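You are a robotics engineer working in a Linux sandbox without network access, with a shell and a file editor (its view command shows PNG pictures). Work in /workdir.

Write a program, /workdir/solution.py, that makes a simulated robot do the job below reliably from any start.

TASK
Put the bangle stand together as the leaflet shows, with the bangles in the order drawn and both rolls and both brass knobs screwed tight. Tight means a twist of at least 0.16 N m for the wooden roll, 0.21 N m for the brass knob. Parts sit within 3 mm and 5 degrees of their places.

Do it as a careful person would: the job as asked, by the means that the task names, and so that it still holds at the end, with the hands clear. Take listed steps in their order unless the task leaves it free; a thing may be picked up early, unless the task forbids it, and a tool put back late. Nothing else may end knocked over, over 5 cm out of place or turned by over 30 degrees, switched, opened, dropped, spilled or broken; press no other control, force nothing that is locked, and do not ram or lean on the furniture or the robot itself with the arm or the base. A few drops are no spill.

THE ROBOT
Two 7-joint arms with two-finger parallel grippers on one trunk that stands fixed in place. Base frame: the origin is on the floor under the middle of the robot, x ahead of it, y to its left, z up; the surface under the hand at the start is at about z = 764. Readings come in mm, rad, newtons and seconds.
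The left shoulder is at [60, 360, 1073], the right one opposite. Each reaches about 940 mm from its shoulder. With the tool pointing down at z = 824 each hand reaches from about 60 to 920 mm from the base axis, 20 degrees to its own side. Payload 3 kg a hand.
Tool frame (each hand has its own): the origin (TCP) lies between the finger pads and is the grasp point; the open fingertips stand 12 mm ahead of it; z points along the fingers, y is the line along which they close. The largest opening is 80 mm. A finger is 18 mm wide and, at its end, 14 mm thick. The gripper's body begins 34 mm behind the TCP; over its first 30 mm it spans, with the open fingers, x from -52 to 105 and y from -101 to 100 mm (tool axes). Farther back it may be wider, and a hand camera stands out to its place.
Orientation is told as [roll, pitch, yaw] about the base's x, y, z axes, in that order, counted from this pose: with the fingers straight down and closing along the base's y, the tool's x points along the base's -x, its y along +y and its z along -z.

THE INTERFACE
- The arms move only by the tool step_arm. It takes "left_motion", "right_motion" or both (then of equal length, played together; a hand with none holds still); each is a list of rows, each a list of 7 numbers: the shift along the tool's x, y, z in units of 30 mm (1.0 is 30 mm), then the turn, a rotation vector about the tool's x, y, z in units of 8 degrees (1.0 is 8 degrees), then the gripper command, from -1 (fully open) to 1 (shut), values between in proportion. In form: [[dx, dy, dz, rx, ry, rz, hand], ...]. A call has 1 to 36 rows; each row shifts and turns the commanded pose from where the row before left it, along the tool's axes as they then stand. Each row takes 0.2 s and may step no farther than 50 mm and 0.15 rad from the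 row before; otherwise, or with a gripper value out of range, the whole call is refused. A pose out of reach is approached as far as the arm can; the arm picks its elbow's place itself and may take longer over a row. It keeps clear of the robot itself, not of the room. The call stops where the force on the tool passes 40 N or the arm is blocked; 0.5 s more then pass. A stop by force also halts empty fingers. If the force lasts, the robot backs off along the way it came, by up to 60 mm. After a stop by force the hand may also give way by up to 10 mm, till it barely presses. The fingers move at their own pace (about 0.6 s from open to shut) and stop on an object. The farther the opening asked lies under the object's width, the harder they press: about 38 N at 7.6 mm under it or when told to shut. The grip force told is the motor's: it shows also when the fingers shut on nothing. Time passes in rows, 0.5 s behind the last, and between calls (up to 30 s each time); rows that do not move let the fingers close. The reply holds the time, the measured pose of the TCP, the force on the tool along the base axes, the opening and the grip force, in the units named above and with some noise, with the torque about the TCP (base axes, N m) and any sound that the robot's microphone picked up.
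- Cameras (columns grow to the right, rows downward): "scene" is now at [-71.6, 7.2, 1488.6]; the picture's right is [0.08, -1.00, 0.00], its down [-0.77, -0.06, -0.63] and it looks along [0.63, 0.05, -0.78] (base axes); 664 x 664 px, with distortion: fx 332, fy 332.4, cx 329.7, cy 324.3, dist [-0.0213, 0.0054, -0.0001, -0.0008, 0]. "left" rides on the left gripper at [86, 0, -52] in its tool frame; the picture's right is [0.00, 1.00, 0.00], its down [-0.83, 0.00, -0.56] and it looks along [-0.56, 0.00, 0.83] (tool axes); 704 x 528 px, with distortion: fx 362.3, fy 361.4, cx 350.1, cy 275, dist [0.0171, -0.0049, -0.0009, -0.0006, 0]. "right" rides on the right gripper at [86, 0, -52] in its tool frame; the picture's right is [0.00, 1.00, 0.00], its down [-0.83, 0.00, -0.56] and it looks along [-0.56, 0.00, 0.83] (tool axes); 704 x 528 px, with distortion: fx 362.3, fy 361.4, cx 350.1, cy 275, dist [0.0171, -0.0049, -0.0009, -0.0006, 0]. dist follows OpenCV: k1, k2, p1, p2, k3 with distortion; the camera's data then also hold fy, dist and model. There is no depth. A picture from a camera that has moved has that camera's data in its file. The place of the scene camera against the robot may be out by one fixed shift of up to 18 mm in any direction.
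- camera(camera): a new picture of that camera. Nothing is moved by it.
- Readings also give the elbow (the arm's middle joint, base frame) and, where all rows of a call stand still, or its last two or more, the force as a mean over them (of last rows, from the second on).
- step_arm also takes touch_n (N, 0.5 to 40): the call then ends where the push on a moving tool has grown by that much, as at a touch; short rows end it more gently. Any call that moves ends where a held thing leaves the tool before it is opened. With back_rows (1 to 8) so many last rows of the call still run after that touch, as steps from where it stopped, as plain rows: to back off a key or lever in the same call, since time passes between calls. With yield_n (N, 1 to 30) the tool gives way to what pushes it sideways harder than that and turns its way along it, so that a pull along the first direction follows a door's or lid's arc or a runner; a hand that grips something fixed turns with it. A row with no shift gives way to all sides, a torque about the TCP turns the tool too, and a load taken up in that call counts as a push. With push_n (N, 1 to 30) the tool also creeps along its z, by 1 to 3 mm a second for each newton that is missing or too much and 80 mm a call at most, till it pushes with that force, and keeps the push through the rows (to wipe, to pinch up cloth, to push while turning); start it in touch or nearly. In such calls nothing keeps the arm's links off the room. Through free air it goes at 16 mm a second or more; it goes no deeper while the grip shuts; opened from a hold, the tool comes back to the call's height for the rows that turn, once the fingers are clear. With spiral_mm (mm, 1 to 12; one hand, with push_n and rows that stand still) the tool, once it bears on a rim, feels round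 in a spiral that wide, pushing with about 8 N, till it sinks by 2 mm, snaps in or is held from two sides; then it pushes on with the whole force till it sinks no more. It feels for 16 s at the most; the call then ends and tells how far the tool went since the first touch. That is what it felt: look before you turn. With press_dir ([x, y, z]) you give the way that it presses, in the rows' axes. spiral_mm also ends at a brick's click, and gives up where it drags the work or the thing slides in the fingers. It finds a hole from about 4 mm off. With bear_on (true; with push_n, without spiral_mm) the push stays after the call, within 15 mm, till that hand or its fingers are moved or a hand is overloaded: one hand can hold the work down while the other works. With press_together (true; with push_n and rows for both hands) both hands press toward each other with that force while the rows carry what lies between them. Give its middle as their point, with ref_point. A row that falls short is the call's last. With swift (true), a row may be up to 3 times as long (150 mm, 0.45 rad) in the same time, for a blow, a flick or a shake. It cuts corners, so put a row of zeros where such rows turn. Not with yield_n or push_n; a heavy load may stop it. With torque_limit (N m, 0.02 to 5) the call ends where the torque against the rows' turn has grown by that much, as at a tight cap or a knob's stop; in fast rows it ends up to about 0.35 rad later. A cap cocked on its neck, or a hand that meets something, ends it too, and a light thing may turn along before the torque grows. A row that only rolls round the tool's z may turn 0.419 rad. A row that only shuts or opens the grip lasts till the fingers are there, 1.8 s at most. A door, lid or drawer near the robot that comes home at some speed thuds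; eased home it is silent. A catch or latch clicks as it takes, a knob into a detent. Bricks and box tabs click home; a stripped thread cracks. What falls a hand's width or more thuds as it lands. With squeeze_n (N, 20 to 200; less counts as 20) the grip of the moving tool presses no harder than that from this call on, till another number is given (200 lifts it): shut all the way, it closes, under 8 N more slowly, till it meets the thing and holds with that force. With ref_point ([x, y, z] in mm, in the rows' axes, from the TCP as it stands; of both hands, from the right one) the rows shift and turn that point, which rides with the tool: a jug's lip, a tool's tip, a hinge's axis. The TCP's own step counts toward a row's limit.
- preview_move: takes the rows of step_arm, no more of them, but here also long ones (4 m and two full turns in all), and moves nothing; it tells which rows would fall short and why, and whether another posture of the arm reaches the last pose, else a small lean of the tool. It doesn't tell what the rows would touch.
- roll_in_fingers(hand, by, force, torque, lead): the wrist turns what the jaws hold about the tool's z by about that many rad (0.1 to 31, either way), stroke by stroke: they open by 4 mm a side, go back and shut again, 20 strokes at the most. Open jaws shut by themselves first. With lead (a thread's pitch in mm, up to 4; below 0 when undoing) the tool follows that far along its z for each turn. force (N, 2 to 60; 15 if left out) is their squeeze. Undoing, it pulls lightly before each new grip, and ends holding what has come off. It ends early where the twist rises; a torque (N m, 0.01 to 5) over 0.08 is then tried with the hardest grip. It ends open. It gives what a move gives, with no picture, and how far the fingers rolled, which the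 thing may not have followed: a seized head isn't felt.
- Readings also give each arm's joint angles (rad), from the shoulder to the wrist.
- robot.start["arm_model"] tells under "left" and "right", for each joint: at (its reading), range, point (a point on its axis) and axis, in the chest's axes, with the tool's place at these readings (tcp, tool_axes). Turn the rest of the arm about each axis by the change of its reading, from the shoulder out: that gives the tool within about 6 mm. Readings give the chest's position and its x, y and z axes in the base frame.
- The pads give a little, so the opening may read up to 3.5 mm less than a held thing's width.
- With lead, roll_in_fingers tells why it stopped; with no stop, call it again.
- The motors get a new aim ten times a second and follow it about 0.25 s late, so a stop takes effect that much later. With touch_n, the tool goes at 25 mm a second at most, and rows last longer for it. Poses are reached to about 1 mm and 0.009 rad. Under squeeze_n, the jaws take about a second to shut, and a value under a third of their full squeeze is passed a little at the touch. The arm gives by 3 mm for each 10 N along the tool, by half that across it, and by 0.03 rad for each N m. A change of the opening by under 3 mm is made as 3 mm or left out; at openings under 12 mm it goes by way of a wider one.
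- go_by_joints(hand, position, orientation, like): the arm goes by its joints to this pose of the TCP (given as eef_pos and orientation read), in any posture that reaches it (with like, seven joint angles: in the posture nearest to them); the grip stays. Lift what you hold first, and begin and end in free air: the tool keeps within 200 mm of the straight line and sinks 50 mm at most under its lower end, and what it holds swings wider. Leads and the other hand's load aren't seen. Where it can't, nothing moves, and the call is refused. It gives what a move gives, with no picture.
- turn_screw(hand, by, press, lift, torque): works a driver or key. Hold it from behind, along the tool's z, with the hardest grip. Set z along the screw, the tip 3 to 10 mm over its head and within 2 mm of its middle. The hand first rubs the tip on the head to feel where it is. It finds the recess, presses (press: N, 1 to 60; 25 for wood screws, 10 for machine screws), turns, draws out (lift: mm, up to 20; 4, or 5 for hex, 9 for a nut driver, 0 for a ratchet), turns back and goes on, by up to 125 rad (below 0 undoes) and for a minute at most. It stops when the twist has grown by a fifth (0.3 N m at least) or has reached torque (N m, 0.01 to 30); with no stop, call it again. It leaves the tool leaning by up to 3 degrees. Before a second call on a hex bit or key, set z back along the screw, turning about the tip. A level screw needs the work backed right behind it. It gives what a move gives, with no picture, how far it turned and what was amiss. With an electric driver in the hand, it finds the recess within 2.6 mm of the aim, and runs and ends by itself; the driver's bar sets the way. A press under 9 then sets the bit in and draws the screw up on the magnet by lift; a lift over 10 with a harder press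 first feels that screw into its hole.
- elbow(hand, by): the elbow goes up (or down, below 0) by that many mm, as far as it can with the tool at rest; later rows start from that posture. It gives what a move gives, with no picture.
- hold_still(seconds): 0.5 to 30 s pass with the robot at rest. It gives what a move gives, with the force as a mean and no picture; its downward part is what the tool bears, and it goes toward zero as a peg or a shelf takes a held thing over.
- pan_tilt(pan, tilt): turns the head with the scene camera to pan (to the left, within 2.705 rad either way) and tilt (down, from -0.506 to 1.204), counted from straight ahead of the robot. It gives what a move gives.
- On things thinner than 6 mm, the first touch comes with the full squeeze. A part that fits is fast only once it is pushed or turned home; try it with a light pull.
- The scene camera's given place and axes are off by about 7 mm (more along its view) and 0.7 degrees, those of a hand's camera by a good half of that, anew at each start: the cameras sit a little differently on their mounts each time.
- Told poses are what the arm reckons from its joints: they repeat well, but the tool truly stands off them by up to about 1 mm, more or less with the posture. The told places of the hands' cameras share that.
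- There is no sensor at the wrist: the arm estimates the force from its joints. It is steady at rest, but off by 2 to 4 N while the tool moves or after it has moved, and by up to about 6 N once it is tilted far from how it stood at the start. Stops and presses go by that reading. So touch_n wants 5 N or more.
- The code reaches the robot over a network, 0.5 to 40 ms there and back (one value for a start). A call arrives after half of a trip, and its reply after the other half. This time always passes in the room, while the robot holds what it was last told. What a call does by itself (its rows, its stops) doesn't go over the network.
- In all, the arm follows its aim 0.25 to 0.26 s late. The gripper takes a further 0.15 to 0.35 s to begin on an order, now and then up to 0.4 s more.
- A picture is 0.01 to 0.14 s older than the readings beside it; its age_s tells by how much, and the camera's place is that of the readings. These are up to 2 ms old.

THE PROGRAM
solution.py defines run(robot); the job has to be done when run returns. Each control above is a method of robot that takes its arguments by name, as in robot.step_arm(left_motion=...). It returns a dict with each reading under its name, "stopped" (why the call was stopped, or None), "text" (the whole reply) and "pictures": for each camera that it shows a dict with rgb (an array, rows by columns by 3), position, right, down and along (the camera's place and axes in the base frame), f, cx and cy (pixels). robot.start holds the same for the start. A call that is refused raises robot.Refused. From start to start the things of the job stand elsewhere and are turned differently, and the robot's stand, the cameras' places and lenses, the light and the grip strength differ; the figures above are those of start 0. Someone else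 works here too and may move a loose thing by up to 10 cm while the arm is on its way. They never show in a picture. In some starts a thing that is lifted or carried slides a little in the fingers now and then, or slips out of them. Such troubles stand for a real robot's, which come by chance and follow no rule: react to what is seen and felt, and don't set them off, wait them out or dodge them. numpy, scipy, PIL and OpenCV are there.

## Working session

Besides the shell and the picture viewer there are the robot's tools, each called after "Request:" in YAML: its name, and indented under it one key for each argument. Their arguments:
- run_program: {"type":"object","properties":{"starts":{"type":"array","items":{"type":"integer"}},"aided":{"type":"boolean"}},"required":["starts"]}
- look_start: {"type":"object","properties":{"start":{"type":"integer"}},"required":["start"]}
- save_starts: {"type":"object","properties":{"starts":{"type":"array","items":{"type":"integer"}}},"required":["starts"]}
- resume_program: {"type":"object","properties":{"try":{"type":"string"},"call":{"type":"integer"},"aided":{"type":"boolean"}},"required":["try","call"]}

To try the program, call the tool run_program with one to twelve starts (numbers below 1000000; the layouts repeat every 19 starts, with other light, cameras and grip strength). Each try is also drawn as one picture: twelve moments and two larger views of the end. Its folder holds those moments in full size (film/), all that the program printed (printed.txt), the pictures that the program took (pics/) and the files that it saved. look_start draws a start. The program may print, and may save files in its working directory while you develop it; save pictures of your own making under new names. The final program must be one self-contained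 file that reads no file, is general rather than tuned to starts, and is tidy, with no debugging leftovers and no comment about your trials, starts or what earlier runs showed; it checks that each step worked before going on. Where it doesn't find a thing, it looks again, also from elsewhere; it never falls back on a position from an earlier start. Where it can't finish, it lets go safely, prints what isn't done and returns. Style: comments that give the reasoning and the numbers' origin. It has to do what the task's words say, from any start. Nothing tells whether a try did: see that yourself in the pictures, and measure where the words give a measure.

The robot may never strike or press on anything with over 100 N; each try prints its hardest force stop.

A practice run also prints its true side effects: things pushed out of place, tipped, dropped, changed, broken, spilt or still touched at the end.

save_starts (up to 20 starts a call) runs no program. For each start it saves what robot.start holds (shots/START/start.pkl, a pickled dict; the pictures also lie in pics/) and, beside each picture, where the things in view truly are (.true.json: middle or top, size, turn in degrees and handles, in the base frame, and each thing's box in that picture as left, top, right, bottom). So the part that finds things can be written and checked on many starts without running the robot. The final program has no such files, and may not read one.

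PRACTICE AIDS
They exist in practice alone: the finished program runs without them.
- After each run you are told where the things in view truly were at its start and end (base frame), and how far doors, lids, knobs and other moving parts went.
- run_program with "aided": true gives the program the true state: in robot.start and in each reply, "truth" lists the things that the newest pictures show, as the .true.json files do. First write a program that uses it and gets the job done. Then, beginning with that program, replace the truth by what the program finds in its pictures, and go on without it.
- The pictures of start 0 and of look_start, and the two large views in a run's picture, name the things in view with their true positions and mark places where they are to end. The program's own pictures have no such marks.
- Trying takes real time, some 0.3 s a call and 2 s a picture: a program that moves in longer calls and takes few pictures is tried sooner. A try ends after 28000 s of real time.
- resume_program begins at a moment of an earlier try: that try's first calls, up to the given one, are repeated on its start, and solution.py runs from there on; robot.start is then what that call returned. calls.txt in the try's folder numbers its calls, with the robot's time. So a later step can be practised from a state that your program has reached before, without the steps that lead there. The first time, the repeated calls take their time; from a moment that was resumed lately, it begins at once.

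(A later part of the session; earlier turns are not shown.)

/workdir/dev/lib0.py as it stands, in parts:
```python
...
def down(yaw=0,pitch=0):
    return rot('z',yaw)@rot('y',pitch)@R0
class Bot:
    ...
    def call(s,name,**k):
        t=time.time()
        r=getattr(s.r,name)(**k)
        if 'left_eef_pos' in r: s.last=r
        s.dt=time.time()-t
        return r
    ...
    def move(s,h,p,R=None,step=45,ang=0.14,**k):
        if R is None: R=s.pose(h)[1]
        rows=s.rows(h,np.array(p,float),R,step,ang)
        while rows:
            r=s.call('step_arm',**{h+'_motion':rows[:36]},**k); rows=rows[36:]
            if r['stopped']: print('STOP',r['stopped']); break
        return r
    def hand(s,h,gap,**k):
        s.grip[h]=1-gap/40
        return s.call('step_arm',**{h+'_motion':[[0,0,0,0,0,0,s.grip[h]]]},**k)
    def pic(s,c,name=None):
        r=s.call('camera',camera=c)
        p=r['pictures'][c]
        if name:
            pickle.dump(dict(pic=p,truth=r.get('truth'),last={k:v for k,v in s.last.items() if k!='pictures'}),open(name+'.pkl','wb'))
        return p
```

Request:
run_program:
  starts: [0]
  aided: true

```text
start 0: the program ran to its end; ended at 13 s after 15 calls; force stops 0; side effects: none; picture: runs/002_start0/film.png
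truly, at the start (base frame, mm): bangle stand base middle [595.0, 70.0, 789.0], turned -90.0 degrees; top bar middle [715.0, 70.0, 779.0], turned -90.0 degrees; red bangle middle [610.0, -110.0, 780.0], turned -90.0 degrees; yellow bangle middle [520.0, 345.0, 780.0], turned -90.0 degrees; green bangle middle [559.0, -221.0, 780.0], turned -29.0 degrees; blue bangle middle [610.0, 250.0, 780.0], turned -90.0 degrees; white bangle middle [444.0, -228.0, 777.0], turned 134.0 degrees; purple bangle middle [615.0, 345.0, 780.0], turned -90.0 degrees; wooden roll middle [726.0, 260.0, 794.0], turned 176.0 degrees; wooden roll middle [750.0, -106.0, 794.0], turned -174.0 degrees; brass knob middle [705.0, 320.0, 783.0], turned -90.0 degrees; brass knob middle [705.0, -180.0, 783.0], turned -90.0 degrees; bangle stand kit board middle [630.0, 70.0, 768.0], turned -90.0 degrees; rubber mallet middle [710.0, -400.0, 793.0], turned 6.0 degrees; right tool box catch middle [688.0, -577.0, 896.0], turned to 0.0 degrees (shut 0.0, open 100.0); bangle stand leaflet middle [946.0, 186.0, 897.0], turned -96.0 degrees
truly, at the end (base frame, mm): bangle stand base middle [595.0, 70.0, 789.0], turned -90.0 degrees; top bar middle [715.0, 70.0, 779.0], turned -90.0 degrees; red bangle middle [610.0, -110.0, 780.0], turned -90.0 degrees; yellow bangle middle [520.0, 345.0, 780.0], turned -90.0 degrees; green bangle middle [559.0, -221.0, 780.0], turned -29.0 degrees; blue bangle middle [610.0, 250.0, 780.0], turned -90.0 degrees; white bangle middle [444.0, -228.0, 777.0], turned 134.0 degrees; purple bangle middle [615.0, 345.0, 780.0], turned -90.0 degrees; wooden roll middle [726.0, 260.0, 794.0], turned 176.0 degrees; wooden roll middle [750.0, -106.0, 794.0], turned -174.0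 degrees; brass knob middle [705.0, 320.0, 783.0], turned -90.0 degrees; brass knob middle [705.0, -180.0, 783.0], turned -90.0 degrees; bangle stand kit board middle [630.0, 70.0, 768.0], turned -90.0 degrees; rubber mallet middle [710.0, -400.0, 793.0], turned 6.0 degrees; bangle stand leaflet middle [946.0, 186.0, 897.0], turned -96.0 degrees; right tool box catch middle [688.0, -577.0, 896.0], turned to 0.0 degrees (shut 0.0, open 100.0)
truly, parts that move: right tool box catch turns from 0 (shut) to 100 (open) degrees: 0 at the start, 0 to 0 on the way, 0 at the end
: [-0.1, 0.7, -0.8]
left_torque: [0.0, 0.01, -0.15]
left_finger_gap: 80.0
left_gripper_force: 0.0
left_joint angles: [0.061, 0.635, 0.072, 1.473, -0.194, 0.538, 0.253]
left_elbow: [313.0, 339.0, 1279.0]
right_eef_pos: [613.8, -240.3, 1042.3]
right_orientation: [0.0, 0.002, -0.002]
right_wrist_force: [-0.5, -0.7, 0.0]
right_torque: [0.07, -0.12, -0.09]
right_finger_gap: 80.0
right_gripper_force: 0.0
right_joint angles: [0.133, 0.086, 0.082, 2.04, -0.009, 1.019, 0.22]
right_elbow: [167.2, -339.0, 1381.1]
left joints allow a turn about the tool's z of: [4.189, -2.269]
chest position: [-0.0, 0.1, 1073.0]
chest axes: [[1.0, 0.0, 0.0], [0.0, 1.0, 0.0], [0.0, 0.0, 1.0]]
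head pan, tilt: [0.079, 0.888] dict_keys([]) 3.519521951675415
1.330526351928711
time_s: 5.9
left_eef_pos: [857.7, 70.2, 1015.4]
left_orientation: [0.003, -0.508, 0.004]
left_wrist_force: [1.0, 0.3, 1.3]
left_torque: [-0.07, 0.09, -0.14]
left_finger_gap: 80.0
left_gripper_force: 0.0
left_joint angles: [0.368, 0.834, 0.007, 1.114, -0.281, 0.737, 0.539]
left_elbow: [330.0, 255.0, 1224.0]
right_eef_pos: [613.8, -240.0, 1042.4]
right_orientation: [0.0, 0.002, -0.002]
right_wrist_force: [0.1, -0.1, 0.8]
right_torque: [0.03, -0.04, 0.0]
right_finger_gap: 80.0
right_gripper_force: 0.0
right_joint angles: [0.133, 0.084, 0.082, 2.04, -0.009, 1.019, 0.22]
right_elbow: [167.2, -339.0, 1381.1]
left joints allow a turn about the tool's z of: [4.363, -1.745]
chest position: [0.1, 0.3, 1073.0]
chest axes: [[1.0, 0.0, -0.0001], [0.0, 1.0, -0.0002], [0.0001, 0.0002, 1.0]]
head pan, tilt: [0.079, 0.888] dict_keys([]) 1.7714245319366455
2.144733428955078
time_s: 7.2
left_eef_pos: [856.8, 169.9, 953.3]
left_orientation: [-0.005, -0.504, -0.005]
left_wrist_force: [0.4, -0.5, 1.5]
left_torque: [0.05, -0.03, 0.18]
left_finger_gap: 80.0
left_gripper_force: 0.2
left_joint angles: [0.222, 0.775, 0.023, 1.386, -0.257, 0.499, 0.424]
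left_elbow: [332.9, 295.9, 1241.1]
right_eef_pos: [614.2, -239.6, 1042.5]
right_orientation: [0.0, 0.002, 0.0]
right_wrist_force: [0.6, -0.3, 1.7]
right_torque: [0.05, -0.04, 0.08]
right_finger_gap: 80.0
right_gripper_force: 0.0
right_joint angles: [0.134, 0.086, 0.082, 2.039, -0.009, 1.019, 0.22]
right_elbow: [167.2, -339.0, 1381.1]
left joints allow a turn about the tool's z of: [4.363, -2.094]
chest position: [0.1, 0.3, 1073.0]
chest axes: [[1.0, 0.0001, -0.0001], [-0.0001, 1.0, -0.0001], [0.0001, 0.0001, 1.0]]
head pan, tilt: [0.079, 0.888] dict_keys([]) 2.0533785820007324
1.3149430751800537
```

```bash
cd /workdir/runs/002_start0; ls -R . | head -50; head -c 5000 printed.txt; cat calls.txt | cut -c1-200
```

```text
.:
calls.txt
film
film.png
leaf0.pkl
leaf1.pkl
leaf2.pkl
leaf3.pkl
pics
printed.txt
solution.py
top.pkl
top2.pkl
top3.pkl

./film:
00_0s.png
01_0s.png
02_0s.png
03_0s.png
04_0s.png
05_6s.png
06_6s.png
07_11s.png
08_11s.png
09_11s.png
10_13s.png
11_13s.png

./pics:
000_left.json
000_left.png
000_right.json
000_right.png
000_scene.json
000_scene.png
001_scene.json
001_scene.png
003_left.json
003_left.png
005_left.json
005_left.png
008_left.json
008_left.png
010_left.json
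010_left.png
012_left.json
012_left.png
015_left.json
015_left.png
[{'name': 'bangle stand base', 'centre': [595.0, 70.0, 789.0], 'size': [220.0, 104.0, 32.0], 'yaw': -90.0, 'tilt': 0, 'foot_top_z': [773.0, 805.0]}, {'name': 'top bar', 'centre': [715.0, 70.0, 779.0], 'size': [164.0, 32.0, 12.0], 'yaw': -90.0, 'tilt': 0, 'foot_top_z': [773.0, 785.0]}, {'name': 'red bangle', 'centre': [610.0, -110.0, 780.0], 'size': [60.0, 60.0, 14.0], 'yaw': -90.0, 'tilt': 0, 'foot_top_z': [773.0, 787.0]}, {'name': 'yellow bangle', 'centre': [520.0, 345.0, 780.0], 'size': [60.0, 60.0, 14.0], 'yaw': -90.0, 'tilt': 0, 'foot_top_z': [773.0, 787.0]}, {'name': 'green bangle', 'centre': [559.0, -221.0, 780.0], 'size': [60.0, 60.0, 14.0], 'yaw': -29.0, 'tilt': 0, 'foot_top_z': [773.0, 787.0]}, {'name': 'blue bangle', 'centre': [610.0, 250.0, 780.0], 'size': [60.0, 60.0, 14.0], 'yaw': -90.0, 'tilt': 0, 'foot_top_z': [773.0, 787.0]}, {'name': 'white bangle', 'centre': [444.0, -228.0, 777.0], 'size': [60.0, 60.0, 14.0], 'yaw': 134.0, 'tilt': 12, 'foot_top_z': [761.0, 793.0]}, {'name': 'purple bangle', 'centre': [615.0, 345.0, 780.0], 'size': [60.0, 60.0, 14.0], 'yaw': -90.0, 'tilt': 0, 'foot_top_z': [773.0, 787.0]}, {'name': 'wooden roll', 'centre': [726.0, 260.0, 794.0], 'size': [42.0, 42.0, 89.0], 'yaw': 176.0, 'tilt': 90, 'foot_top_z': [773.0, 815.0]}, {'name': 'wooden roll', 'centre': [750.0, -106.0, 794.0], 'size': [42.0, 42.0, 89.0], 'yaw': -174.0, 'tilt': 90, 'foot_top_z': [773.0, 815.0]}, {'name': 'brass knob', 'centre': [705.0, 320.0, 783.0], 'size': [28.0, 28.0, 21.0], 'yaw': -90.0, 'tilt': 0, 'foot_top_z': [773.0, 794.0]}, {'name': 'brass knob', 'centre': [705.0, -180.0, 783.0], 'size': [28.0, 28.0, 21.0], 'yaw': -90.0, 'tilt': 0, 'foot_top_z': [773.0, 794.0]}, {'name': 'bangle stand kit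 board', 'centre': [630.0, 70.0, 768.0], 'size': [760.0, 340.0, 9.0], 'yaw': -90.0, 'tilt': 0, 'foot_top_z': [764.0, 773.0]}, {'name': 'rubber mallet', 'centre': [710.0, -400.0, 793.0], 'size': [319.0, 101.0, 58.0], 'yaw': 6.0, 'tilt': 0, 'foot_top_z': [764.0, 822.0], 'handles': [[610.0, -411.0, 779.0]]}, {'name': 'right tool box catch', 'centre': [688.0, -577.0, 896.0], 'handles': [[688.0, -570.0, 913.0]], 'moves': 'turns', 'axis': [-1.0, 0.0, 0.0], 'pivot': [688.0, -583.0, 866.0], 'now': 0.0, 'shut_open': [0.0, 100.0]}, {'name': 'bangle stand leaflet', 'centre': [946.0, 186.0, 897.0], 'size': [420.0, 193.0, 265.0], 'yaw': -96.0, 'tilt': 0, 'foot_top_z': [764.0, 1029.0]}]
dict_keys(['stopped', 'text', 'taken', 'truth', 'pictures']) taken 1.5266985893249512
time_s: 2.2
left_eef_pos: [740.5, 170.6, 1063.2]
left_orientation: [0.002, -0.504, -0.005]
left_wrist_force: [2.1, 1.5, 1.6]
left_torque: [-0.3, 0.31, -0.18]
left_finger_gap: 80.0
left_gripper_force: 0.2
left_joint angles: [0.225, 0.29, 0.059, 1.873, -0.309, 0.511, 0.508]
left_elbow: [224.0, 317.8, 1351.9]
right_eef_pos: [613.8, -240.2, 1042.4]
right_orientation: [0.0, 0.002, -0.002]
right_wrist_force: [-0.1, 0.5, 0.2]
right_torque: [-0.12, -0.02, 0.06]
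right_finger_gap: 80.0
right_gripper_force: 0.1
right_joint angles: [0.133, 0.086, 0.082, 2.039, -0.009, 1.019, 0.22]
right_elbow: [167.2, -339.0, 1381.1]
left joints allow a turn about the tool's z of: [4.363, -2.269]
chest position: [-0.0, 0.1, 1073.0]
chest axes: [[1.0, 0.0, 0.0], [0.0, 1.0, 0.0], [0.0, 0.0, 1.0]]
head pan, tilt: [0.079, 0.888] dict_keys([]) 2.4996049404144287
1.14021897315979
time_s: 4.3
left_eef_pos: [857.2, 268.9, 1014.4]
left_orientation: [0.003, -0.508, 0.002]
left_wrist_force: [-0.1, 0.7, -0.8]
left_torque: [0.0, 0.01, -0.15]
left_finger_gap: 80.0
left_gripper_force: 0.0
left_joint angles: [0.061, 0.635, 0.072, 1.473, -0.194, 0.538, 0.253]
left_elbow: [313.0, 339.0, 1279.0]
right_eef_pos: [613.8, -240.3, 1042.3]
right_orientation: [0.0, 0.002, -0.002]
right_wrist_force: [-0.5, -0.7, 0.0]
right_torque: [0.07, -0.12, -0.09]
right_finger_gap: 80.0
right_gripper_force: 0.0
right_joint angles: [0.133, 0.086, 0.082, 2.04, -0.009, 1.019, 0.22]
right_elbow: [167.2, -339.0, 1381.1]
left joints allow a turn about the tool's z of: [4.189, -2.269]
chest position: [-0.0, 0.1, 1073.0]
chest axes: [[1.0, 0.0, 0.0], [0.0, 1.0, 0.0], [0.0, 0.0, 1.0]]
head pan, tilt: [0.079, 0.888] dict_keys([]) 3.519521951675415
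1.330526351928711
time_s: 5.9
left_eef_pos: [857.7, 70.2, 1015.4]
left_orientation: [0.003, -0.508, 0.004]
left_wrist_force: [1.0, 0.3, 1.3]
left_torque: [-0.07, 0.09, -0.14]
left_finger_gap: 80.0
left_gripper_force: 0.0
left_joint angles: [0.368, 0.834, 0.007, 1.114, -0.281, 0.737, 0.539]
left_elbow: [330.0, 255.0, 1224.0]
right_eef_pos: [613.8, -240.0, 1042.4]
right_orientation: [0.0, 0.002, -0.002]
right_wrist_force: [0.1, -0.1, 0.8]
right_torque: [0.03, -0.04, 0.0]
right_finger_gap: 80.0
right_gripper_force: 0.0
right_joint angles: [0.133, 0.084, 0.082, 2.04, -0.009, 1.019, 0.22]
right_elbow: [167.2, -339.0, 1381.1]
left joints allow a turn about the tool's z of: [4.363, -1.745]
chest position: [0.1, 0.3, 1073.0]
chest axes: [[1.0, 0.0, -0.0001], [0.0, 1.0, -0.0002], [0.0001, 0.0002, 1 0.1 s camera
2 2.2 s step_arm
3 2.2 s camera
4 4.3 s step_arm
5 4.3 s camera
6 5.9 s step_arm
7 5.9 s camera
8 7.2 s step_arm
9 7.2 s camera
10 10.1 s step_arm
11 10.1 s camera
12 11.5 s step_arm
13 11.5 s camera
14 13.2 s step_arm
15 13.3 s camera
```

```bash
cd /workdir; cat > dev/mont.py <<'EOF'
import sys
from PIL import Image
# usage: mont.py out cols [-r] [-s scale] files
a=sys.argv[1:]; out=a.pop(0); cols=int(a.pop(0)); r=False; sc=1
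while a[0].startswith('-'):
    o=a.pop(0)
    if o=='-r': r=True
    if o=='-s': sc=float(a.pop(0))
ims=[Image.open(f).convert('RGB') for f in a]
ims=[i.rotate(180) if r else i for i in ims]
ims=[i.resize((int(i.width*sc),int(i.height*sc)),Image.LANCZOS) for i in ims]
w=max(i.width for i in ims);h=max(i.height for i in ims)
M=Image.new('RGB',(w*cols,h*((len(ims)+cols-1)//cols)))
for k,i in enumerate(ims): M.paste(i,((k%cols)*w,(k//cols)*h))
M.save(out)
EOF
cd runs/002_start0/pics; ls; python3 /workdir/dev/mont.py /workdir/v/a.png 2 -r 003_left.png 005_left.png 007_left.png 009_left.png 2>&1 | tail -1;  python3 /workdir/dev/mont.py /workdir/v/a.png 2 -r $(ls *_left.png | sed -n 2,5p); python3 /workdir/dev/mont.py /workdir/v/b.png 2 -r $(ls *_left.png | sed -n 6,9p)
```

```text
000_left.json
000_left.png
000_right.json
000_right.png
000_scene.json
000_scene.png
001_scene.json
001_scene.png
003_left.json
003_left.png
005_left.json
005_left.png
008_left.json
008_left.png
010_left.json
010_left.png
012_left.json
012_left.png
015_left.json
015_left.png
017_left.json
017_left.png
FileNotFoundError: [Errno 2] No such file or directory: '007_left.png'
```

View /workdir/v/a.png

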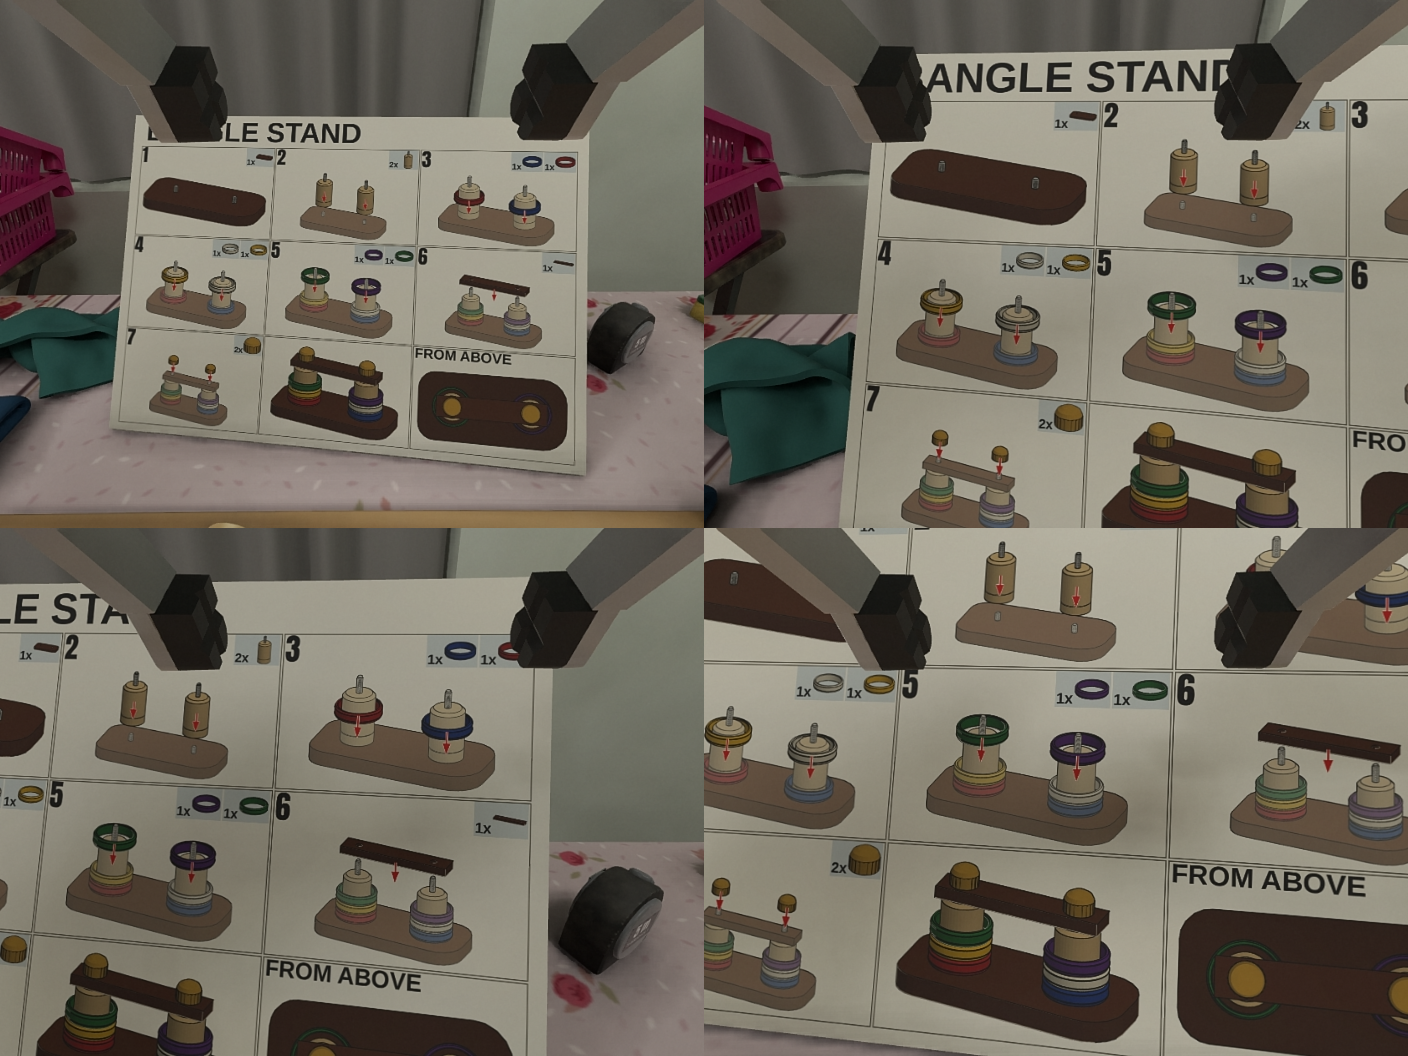

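View /workdir/v/b.png

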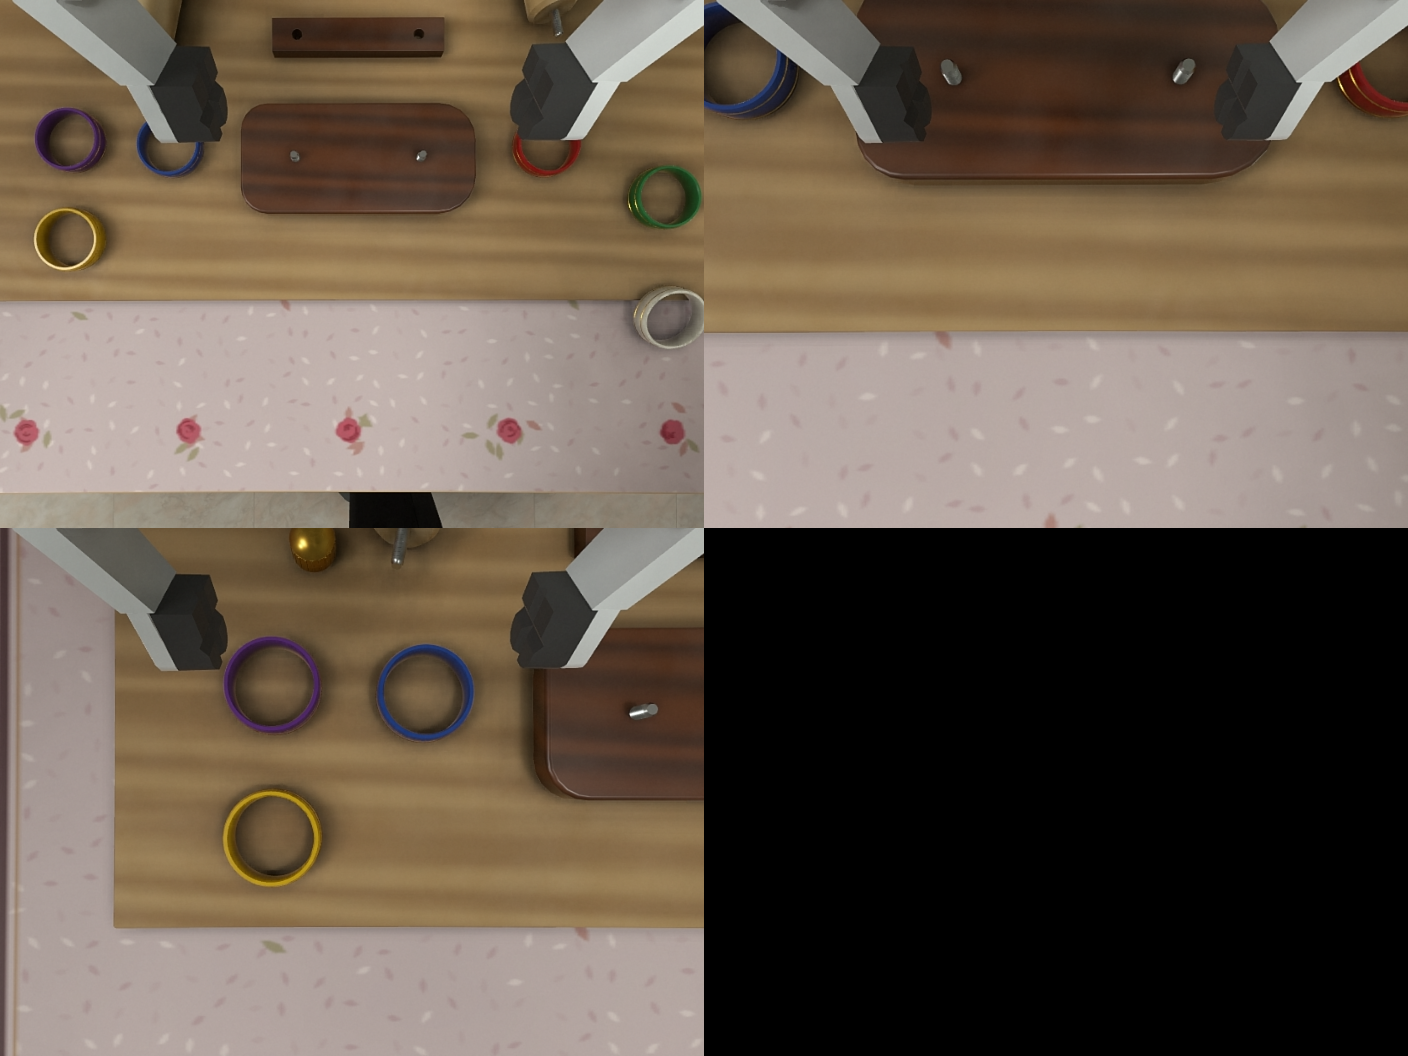

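```bash
cd /workdir; cat > dev/cam.py <<'EOF'
import numpy as np, cv2
def project(pic,P):
    P=np.asarray(P,float); d=P-pic['position']
    z=d@pic['along']; x=d@pic['right']/z; y=d@pic['down']/z
    k1,k2,p1,p2,k3=pic['dist']; r2=x*x+y*y; f=1+k1*r2+k2*r2**2+k3*r2**3
    xd=x*f+2*p1*x*y+p2*(r2+2*x*x); yd=y*f+p1*(r2+2*y*y)+2*p2*x*y
    return np.stack([pic['cx']+pic['f']*xd,pic['cy']+pic['fy']*yd],-1)
EOF
python3 -c "
import sys; sys.path.insert(0,'dev')
from cam import *
import pickle,json
from PIL import Image
M=Image.new('RGB',(5*330,4*260))
for s in range(20):
    d=pickle.load(open(f'shots/{s}/start.pkl','rb'));t=json.load(open(f'shots/{s}/pics/000_scene.true.json'))['things']
    b=np.array(t[0]['centre'])+[340,100,108]
    u,v=project(d['pictures']['scene'],b)
    M.paste(Image.fromarray(d['pictures']['scene']['rgb']).crop((int(u-66),int(v-46),int(u+66),int(v+58))).resize((330,260),Image.LANCZOS),((s%5)*330,(s//5)*260))
M.save('v/a.png')
"
```

```text
(no output)
```

View /workdir/v/a.png

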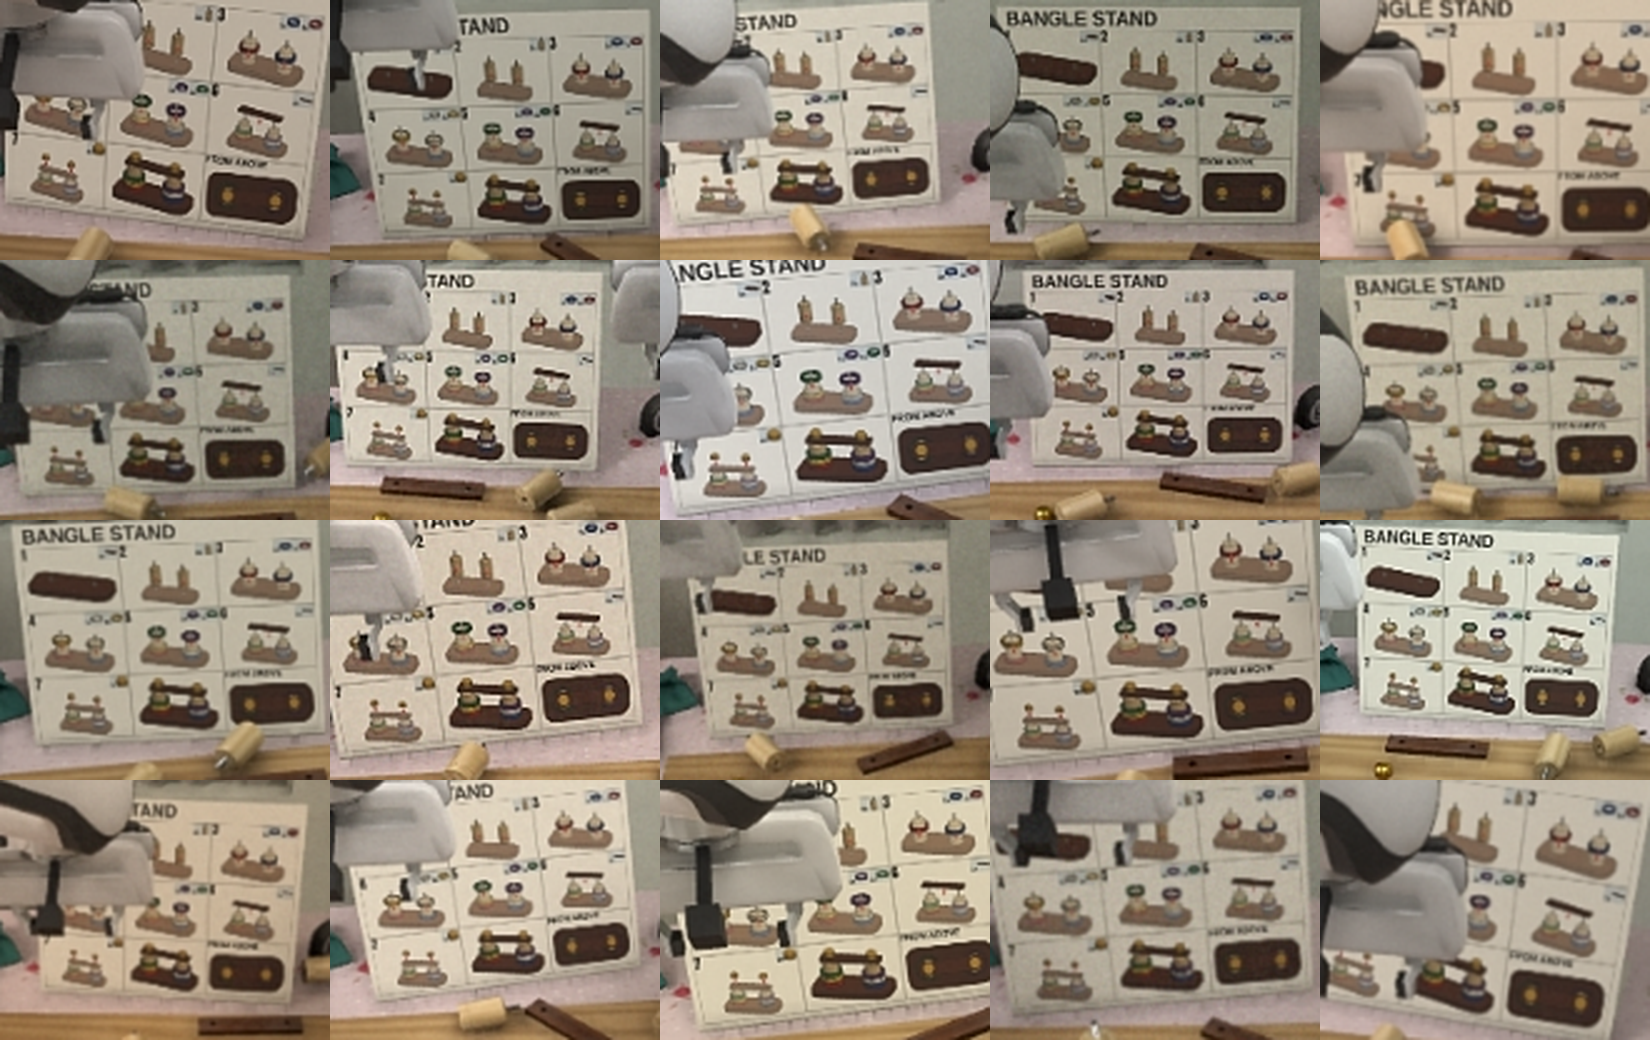

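View /workdir/runs/002_start0/film.png

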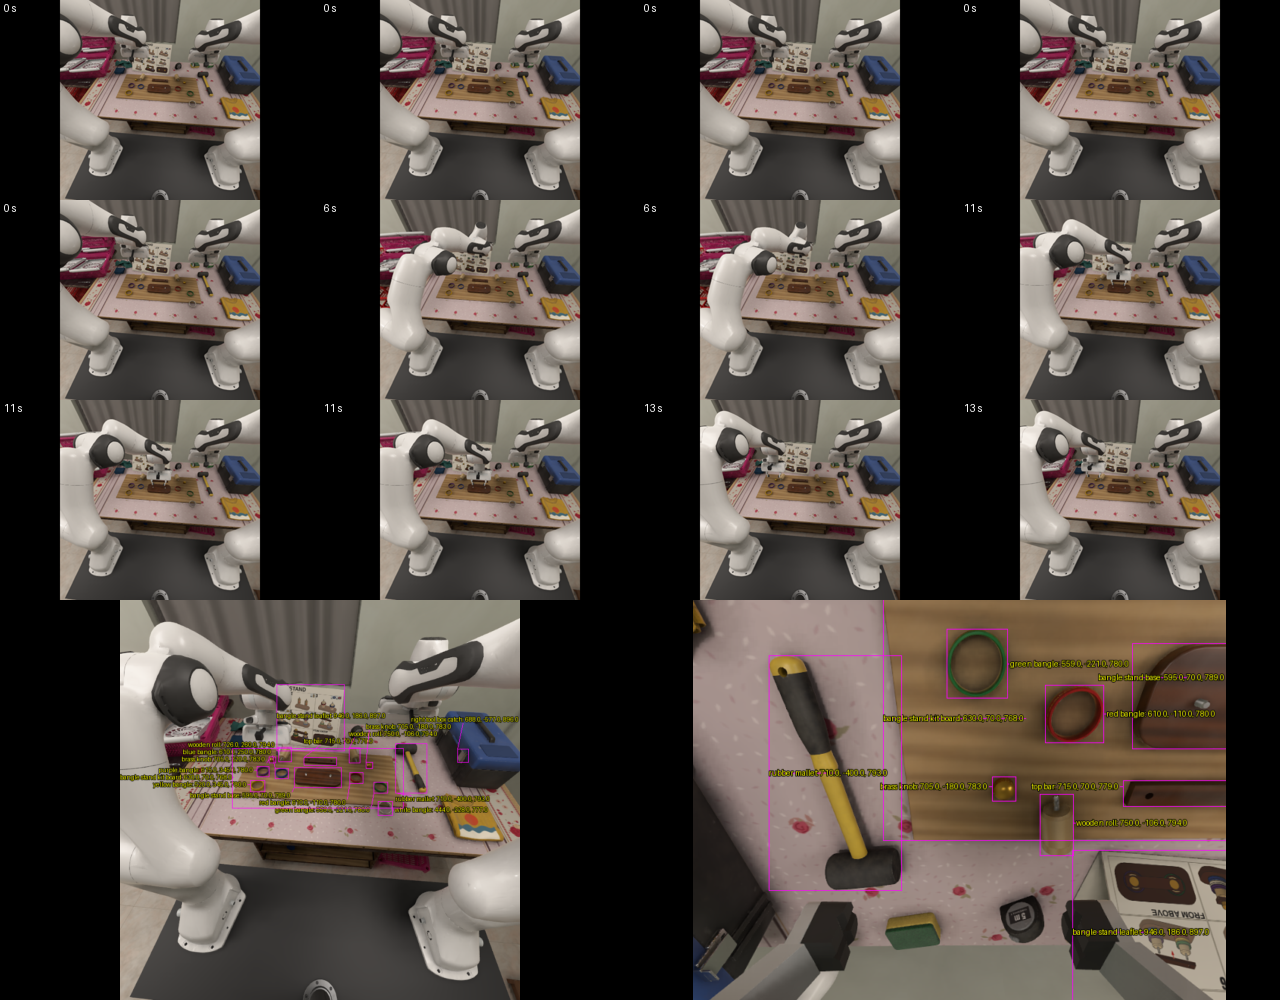

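```bash
cd /workdir/dev; cat >> lib0.py <<'EOF'
def brief(r,h):
    extra=[l for l in r['text'].split('\n') if not any(l.startswith(k) for k in ('left_','right_','chest','head','time_s','left joints','right joints'))]
    return f"t={r['time_s']} p={r[h+'_eef_pos']} o={r[h+'_orientation']} F={r[h+'_wrist_force']} T={r[h+'_torque']} gap={r[h+'_finger_gap']} gf={r[h+'_gripper_force']} stop={r['stopped']} {extra}"
def things(r,name):
    return [t for t in r['truth'] if t['name']==name]
def show(r,*names):
    for t in r.get('truth') or []:
        if any(n in t['name'] for n in names): print('   TRUE',t)
EOF
cat > ex2.py <<'EOF'
def run(robot):
    b=Bot(robot); h='left'
    base=np.array(things(robot.start,'bangle stand base')[0]['centre'])
    roll=np.array([t for t in things(robot.start,'wooden roll') if t['tilt']==0][0]['centre'])
    b.move('right',[450,-400,1000],down())
    # side views
    for k,(tg,pit,d) in enumerate([(roll,-35,150),(np.array([655,270,783]),-20,130),(base+[0,60,10],-25,130),(np.array([560,200,780]),-10,130)]):
        R=down(0,pit); al=R@np.array([-.56,0,.83])
        p=tg-al*d-R@np.array([86,0,-52])
        print(p)
        b.move(h,[p[0],p[1],950],R); b.move(h,p,R); b.pic(h,f'side{k}')
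        b.move(h,[p[0],p[1],950],R)
    b.hand(h,0); b.pic(h,'shut')
    for name,p in (('base',base[:2]),('board',base[:2]+[-85,0])):
        b.move(h,[*p,900],down()); b.move(h,[*p,815],down())
        r=b.move(h,[*p,775],down(),step=3,touch_n=5); print(name,brief(r,h))
        b.move(h,[*p,900],down())
    b.move(h,[*roll[:2],920],down()); r=b.hand(h,70)
    b.move(h,[*roll[:2],832],down(),step=20); b.pic(h,'pre')
    r=b.hand(h,0,squeeze_n=40); print(brief(r,h))
    r=b.move(h,[*roll[:2],900],down()); print(brief(r,h)); b.pic(h,'held')
    st=base[:2]+[0,60]
    r=b.move(h,[*st,900],down()); 
    r=b.move(h,[*st,870],down()); b.pic(h,'over')
    r=b.move(h,[*st,845],down(),step=2,touch_n=5); print(brief(r,h)); b.pic(h,'touch')
    r=b.call('camera',camera='scene'); show(r,'roll','base')
    for i in range(3):
        r=b.call('roll_in_fingers',hand=h,by=6.28,force=20,torque=0.08,lead=1.25); print(brief(r,h),b.dt)
        r=b.call('camera',camera=h); show(r,'roll','base')
EOF
cat lib0.py ex2.py > ../solution.py
```

```text
(no output)
```

Request:
run_program:
  starts: [18]
  aided: true

```text
start 18: the program ran to its end; ended at 132 s after 46 calls; force stops 0; side effects: none; picture: runs/003_start18/film.png
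truly, at the start (base frame, mm): bangle stand base middle [545.0, 20.0, 789.0], turned -90.0 degrees; top bar middle [696.0, -12.0, 779.0], turned 60.0 degrees; red bangle middle [560.0, -160.0, 780.0], turned -90.0 degrees; yellow bangle middle [470.0, 295.0, 780.0], turned -90.0 degrees; green bangle middle [500.0, -295.0, 780.0], turned 144.0 degrees; blue bangle middle [560.0, 200.0, 780.0], turned -90.0 degrees; white bangle middle [404.0, -294.0, 779.0], turned -24.0 degrees; purple bangle middle [565.0, 295.0, 780.0], turned -90.0 degrees; wooden roll middle [655.0, 185.0, 817.0], turned -90.0 degrees; wooden roll middle [718.0, -194.0, 794.0], turned -46.0 degrees; brass knob middle [655.0, 270.0, 783.0], turned -90.0 degrees; brass knob middle [655.0, -230.0, 783.0], turned -90.0 degrees; bangle stand kit board middle [580.0, 20.0, 768.0], turned -90.0 degrees; bangle stand leaflet middle [897.0, 130.0, 897.0], turned -84.0 degrees; rubber mallet middle [660.0, -450.0, 793.0], turned 6.0 degrees
truly, at the end (base frame, mm): bangle stand base middle [542.0, 23.0, 789.0], turned -93.0 degrees; top bar middle [696.0, -12.0, 779.0], turned 60.0 degrees; red bangle middle [560.0, -160.0, 780.0], turned -90.0 degrees; yellow bangle middle [470.0, 295.0, 780.0], turned -90.0 degrees; green bangle middle [500.0, -295.0, 780.0], turned 144.0 degrees; blue bangle middle [560.0, 200.0, 780.0], turned -90.0 degrees; white bangle middle [404.0, -294.0, 779.0], turned -24.0 degrees; purple bangle middle [565.0, 295.0, 780.0], turned -90.0 degrees; wooden roll middle [545.0, 81.0, 840.0], turned -94.0 degrees; wooden roll middle [710.0, -201.0, 794.0], turned -135.0 degrees; brass knob middle [655.0, 270.0, 783.0], turned -90.0 degrees; brass knob middle [655.0, -230.0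, 783.0], turned -90.0 degrees; bangle stand kit board middle [580.0, 20.0, 768.0], turned -90.0 degrees; right tool box catch middle [638.0, -627.0, 896.0], turned to 0.0 degrees (shut 0.0, open 100.0); yellow t-shirt middle [376.0, -628.0, 775.0], its own corners (two of the hem, then the upper outer ends) [[486.0, -600.0, 777.0], [485.0, -675.0, 772.0], [406.0, -694.0, 773.0], [406.0, -564.0, 775.0]], the middle of its top edge [488.0, -623.0, 773.0], 29% lying open; bangle stand leaflet middle [897.0, 130.0, 897.0], turned -84.0 degrees
truly, parts that move: right tool box catch turns from 0 (shut) to 100 (open) degrees: 0 at the start, 0 to 0 on the way, 0 at the end
row 6 (left hand): the force on the tool changed by as much as was asked; the commanded pose now lies on the row's line, as far along as the tool got"]
   TRUE {'name': 'bangle stand base', 'centre': [545.0, 20.0, 789.0], 'size': [220.0, 104.0, 32.0], 'yaw': -90.0, 'tilt': 0, 'foot_top_z': [773.0, 805.0]}
   TRUE {'name': 'wooden roll', 'centre': [546.0, 79.0, 848.0], 'size': [42.0, 42.0, 89.0], 'yaw': -90.0, 'tilt': 0, 'foot_top_z': [803.0, 892.0]}
   TRUE {'name': 'wooden roll', 'centre': [710.0, -202.0, 794.0], 'size': [42.0, 42.0, 89.0], 'yaw': -135.0, 'tilt': 90, 'foot_top_z': [765.0, 823.0]}
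t=62.1 p=[544.6, 80.7, 861.6] o=[-0.003, 0.0, 3.142] F=[1.4, 0.4, -1.4] T=[0.1, 0.18, 0.03] gap=63.1 gf=0.0 stop=None ['fingers rolled: 6.283', 'strokes: 3'] 62.19894242286682
   TRUE {'name': 'bangle stand base', 'centre': [545.0, 23.0, 789.0], 'size': [220.0, 104.0, 32.0], 'yaw': -90.0, 'tilt': 0, 'foot_top_z': [773.0, 805.0]}
   TRUE {'name': 'wooden roll', 'centre': [545.0, 81.0, 842.0], 'size': [42.0, 42.0, 89.0], 'yaw': -94.0, 'tilt': 0, 'foot_top_z': [798.0, 887.0]}
   TRUE {'name': 'wooden roll', 'centre': [710.0, -202.0, 794.0], 'size': [42.0, 42.0, 89.0], 'yaw': -135.0, 'tilt': 90, 'foot_top_z': [765.0, 823.0]}
t=96.9 p=[543.8, 80.7, 860.4] o=[0.002, 0.009, -3.14] F=[-0.1, 0.4, 0.0] T=[-0.03, -0.01, -0.02] gap=63.1 gf=0.0 stop=None ['fingers rolled: 6.283', 'strokes: 3'] 132.4063720703125
   TRUE {'name': 'bangle stand base', 'centre': [543.0, 23.0, 789.0], 'size': [220.0, 104.0, 32.0], 'yaw': -91.0, 'tilt': 0, 'foot_top_z': [773.0, 805.0]}
   TRUE {'name': 'wooden roll', 'centre': [544.0, 81.0, 841.0], 'size': [42.0, 42.0, 89.0], 'yaw': -94.0, 'tilt': 0, 'foot_top_z': [797.0, 886.0]}
   TRUE {'name': 'wooden roll', 'centre': [710.0, -202.0, 794.0], 'size': [42.0, 42.0, 89.0], 'yaw': -135.0, 'tilt': 90, 'foot_top_z': [765.0, 823.0]}
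t=131.7 p=[544.2, 81.2, 859.4] o=[0.01, 0.005, 3.14] F=[-0.2, 1.3, 0.9] T=[-0.04, -0.12, 0.0] gap=63.1 gf=0.0 stop=None ['fingers rolled: 6.283', 'strokes: 3'] 117.25917863845825
   TRUE {'name': 'bangle stand base', 'centre': [542.0, 23.0, 789.0], 'size': [220.0, 104.0, 32.0], 'yaw': -93.0, 'tilt': 0, 'foot_top_z': [773.0, 805.0]}
   TRUE {'name': 'wooden roll', 'centre': [545.0, 81.0, 840.0], 'size': [42.0, 42.0, 89.0], 'yaw': -94.0, 'tilt': 0, 'foot_top_z': [795.0, 884.0]}
   TRUE {'name': 'wooden roll', 'centre': [710.0, -201.0, 794.0], 'size': [42.0, 42.0, 89.0], 'yaw': -135.0, 'tilt': 90, 'foot_top_z': [765.0, 823.0]}
```

```bash
cd /workdir/runs/003_start18; head -c 3500 printed.txt; cd pics; ls *.png; python3 /workdir/dev/mont.py /workdir/v/a.png 2 -r $(ls *_left.png | sed -n 2,5p); python3 /workdir/dev/mont.py /workdir/v/b.png 2 -r $(ls *_left.png | sed -n 6,11p)
```

```text
[615.05401245 185.         877.53567608]
[648.28501658 270.         840.04348339]
[533.33890196  80.         855.24116635]
[563.29252921 200.         837.34290934]
STOP stopped in row 5 (left hand): the force on the tool changed by as much as was asked; the commanded pose now lies on the row's line, as far along as the tool got
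base t=22.3 p=[545.0, 20.2, 805.4] o=[-0.007, 0.002, -0.003] F=[-0.7, 0.7, 2.3] T=[-0.08, -0.08, 0.1] gap=0.0 gf=22.9 stop=stopped in row 5 (left hand): the force on the tool changed by as much as was asked; the commanded pose now lies on the row's line, as far along as the tool got ["stopped in row 5 (left hand): the force on the tool changed by as much as was asked; the commanded pose now lies on the row's line, as far along as the tool got"]
STOP stopped in row 12 (left hand): the force on the tool changed by as much as was asked; the commanded pose now lies on the row's line, as far along as the tool got
board t=28.3 p=[460.9, 19.7, 785.4] o=[0.002, 0.002, -0.003] F=[-0.3, 2.3, 2.3] T=[-0.2, -0.06, 0.01] gap=0.0 gf=22.8 stop=stopped in row 12 (left hand): the force on the tool changed by as much as was asked; the commanded pose now lies on the row's line, as far along as the tool got ["stopped in row 12 (left hand): the force on the tool changed by as much as was asked; the commanded pose now lies on the row's line, as far along as the tool got"]
t=36.1 p=[654.6, 185.2, 832.4] o=[-0.002, 0.002, 0.003] F=[0.8, 1.7, 0.4] T=[-0.18, -0.09, -0.06] gap=41.2 gf=28.8 stop=None []
t=37.1 p=[654.4, 185.1, 899.8] o=[-0.002, 0.002, 0.005] F=[0.8, 1.8, -1.2] T=[-0.09, 0.07, -0.03] gap=41.2 gf=28.7 stop=None []
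STOP stopped in row 6 (left hand): the force on the tool changed by as much as was asked; the commanded pose now lies on the row's line, as far along as the tool got
t=41.1 p=[545.3, 79.3, 862.6] o=[-0.003, 0.004, -0.004] F=[0.9, -0.3, 0.7] T=[-0.05, 0.04, 0.03] gap=41.2 gf=29.0 stop=stopped in row 6 (left hand): the force on the tool changed by as much as was asked; the commanded pose now lies on the row's line, as far along as the tool got ["stopped in row 6 (left hand): the force on the tool changed by as much as was asked; the commanded pose now lies on the row's line, as far along as the tool got"]
   TRUE {'name': 'bangle stand base', 'centre': [545.0, 20.0, 789.0], 'size': [220.0, 104.0, 32.0], 'yaw': -90.0, 'tilt': 0, 'foot_top_z': [773.0, 805.0]}
   TRUE {'name': 'wooden roll', 'centre': [546.0, 79.0, 848.0], 'size': [42.0, 42.0, 89.0], 'yaw': -90.0, 'tilt': 0, 'foot_top_z': [803.0, 892.0]}
   TRUE {'name': 'wooden roll', 'centre': [710.0, -202.0, 794.0], 'size': [42.0, 42.0, 89.0], 'yaw': -135.0, 'tilt': 90, 'foot_top_z': [765.0, 823.0]}
t=62.1 p=[544.6, 80.7, 861.6] o=[-0.003, 0.0, 3.142] F=[1.4, 0.4, -1.4] T=[0.1, 0.18, 0.03] gap=63.1 gf=0.0 stop=None ['fingers rolled: 6.283', 'strokes: 3'] 62.19894242286682
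   TRUE {'name': 'bangle stand base', 'centre': [545.0, 23.0, 789.0], 'size': [220.0, 104.0, 32.0], 'yaw': -90.0, 'tilt': 0, 'foot_top_z': [773.0, 805.0]}
   TRUE {'name': 'wooden roll', 'centre': [545.0, 81.0, 842.0], 'size': [42.0, 42.0, 89.0], 'yaw': -94.0, 'tilt': 0, 'foot_top_z': [798.0, 887.0]}
   TRUE {'name': 'wooden roll', 'centre': [710.0, -202.0, 794.0], 'size': [42.0, 42.0, 89.0], 'yaw': -135.0, 'tilt': 90, 'foot_top_z': [765.0, 823.0]}
t=96.9 p=[543.8, 80.7, 860.4] o=[0.002, 0.009, -3.14] F=[-0.1, 0.4, 0.0] T=[-0.03, -0.01, -0.02] gap=63.1 gf=0.0 stop=None ['fingers rolled: 6.283', 'stro000_left.png
000_right.png
000_scene.png
004_left.png
009_left.png
014_left.png
018_left.png
022_left.png
037_left.png
040_left.png
043_left.png
046_left.png
047_scene.png
050_left.png
053_left.png
056_left.png
```

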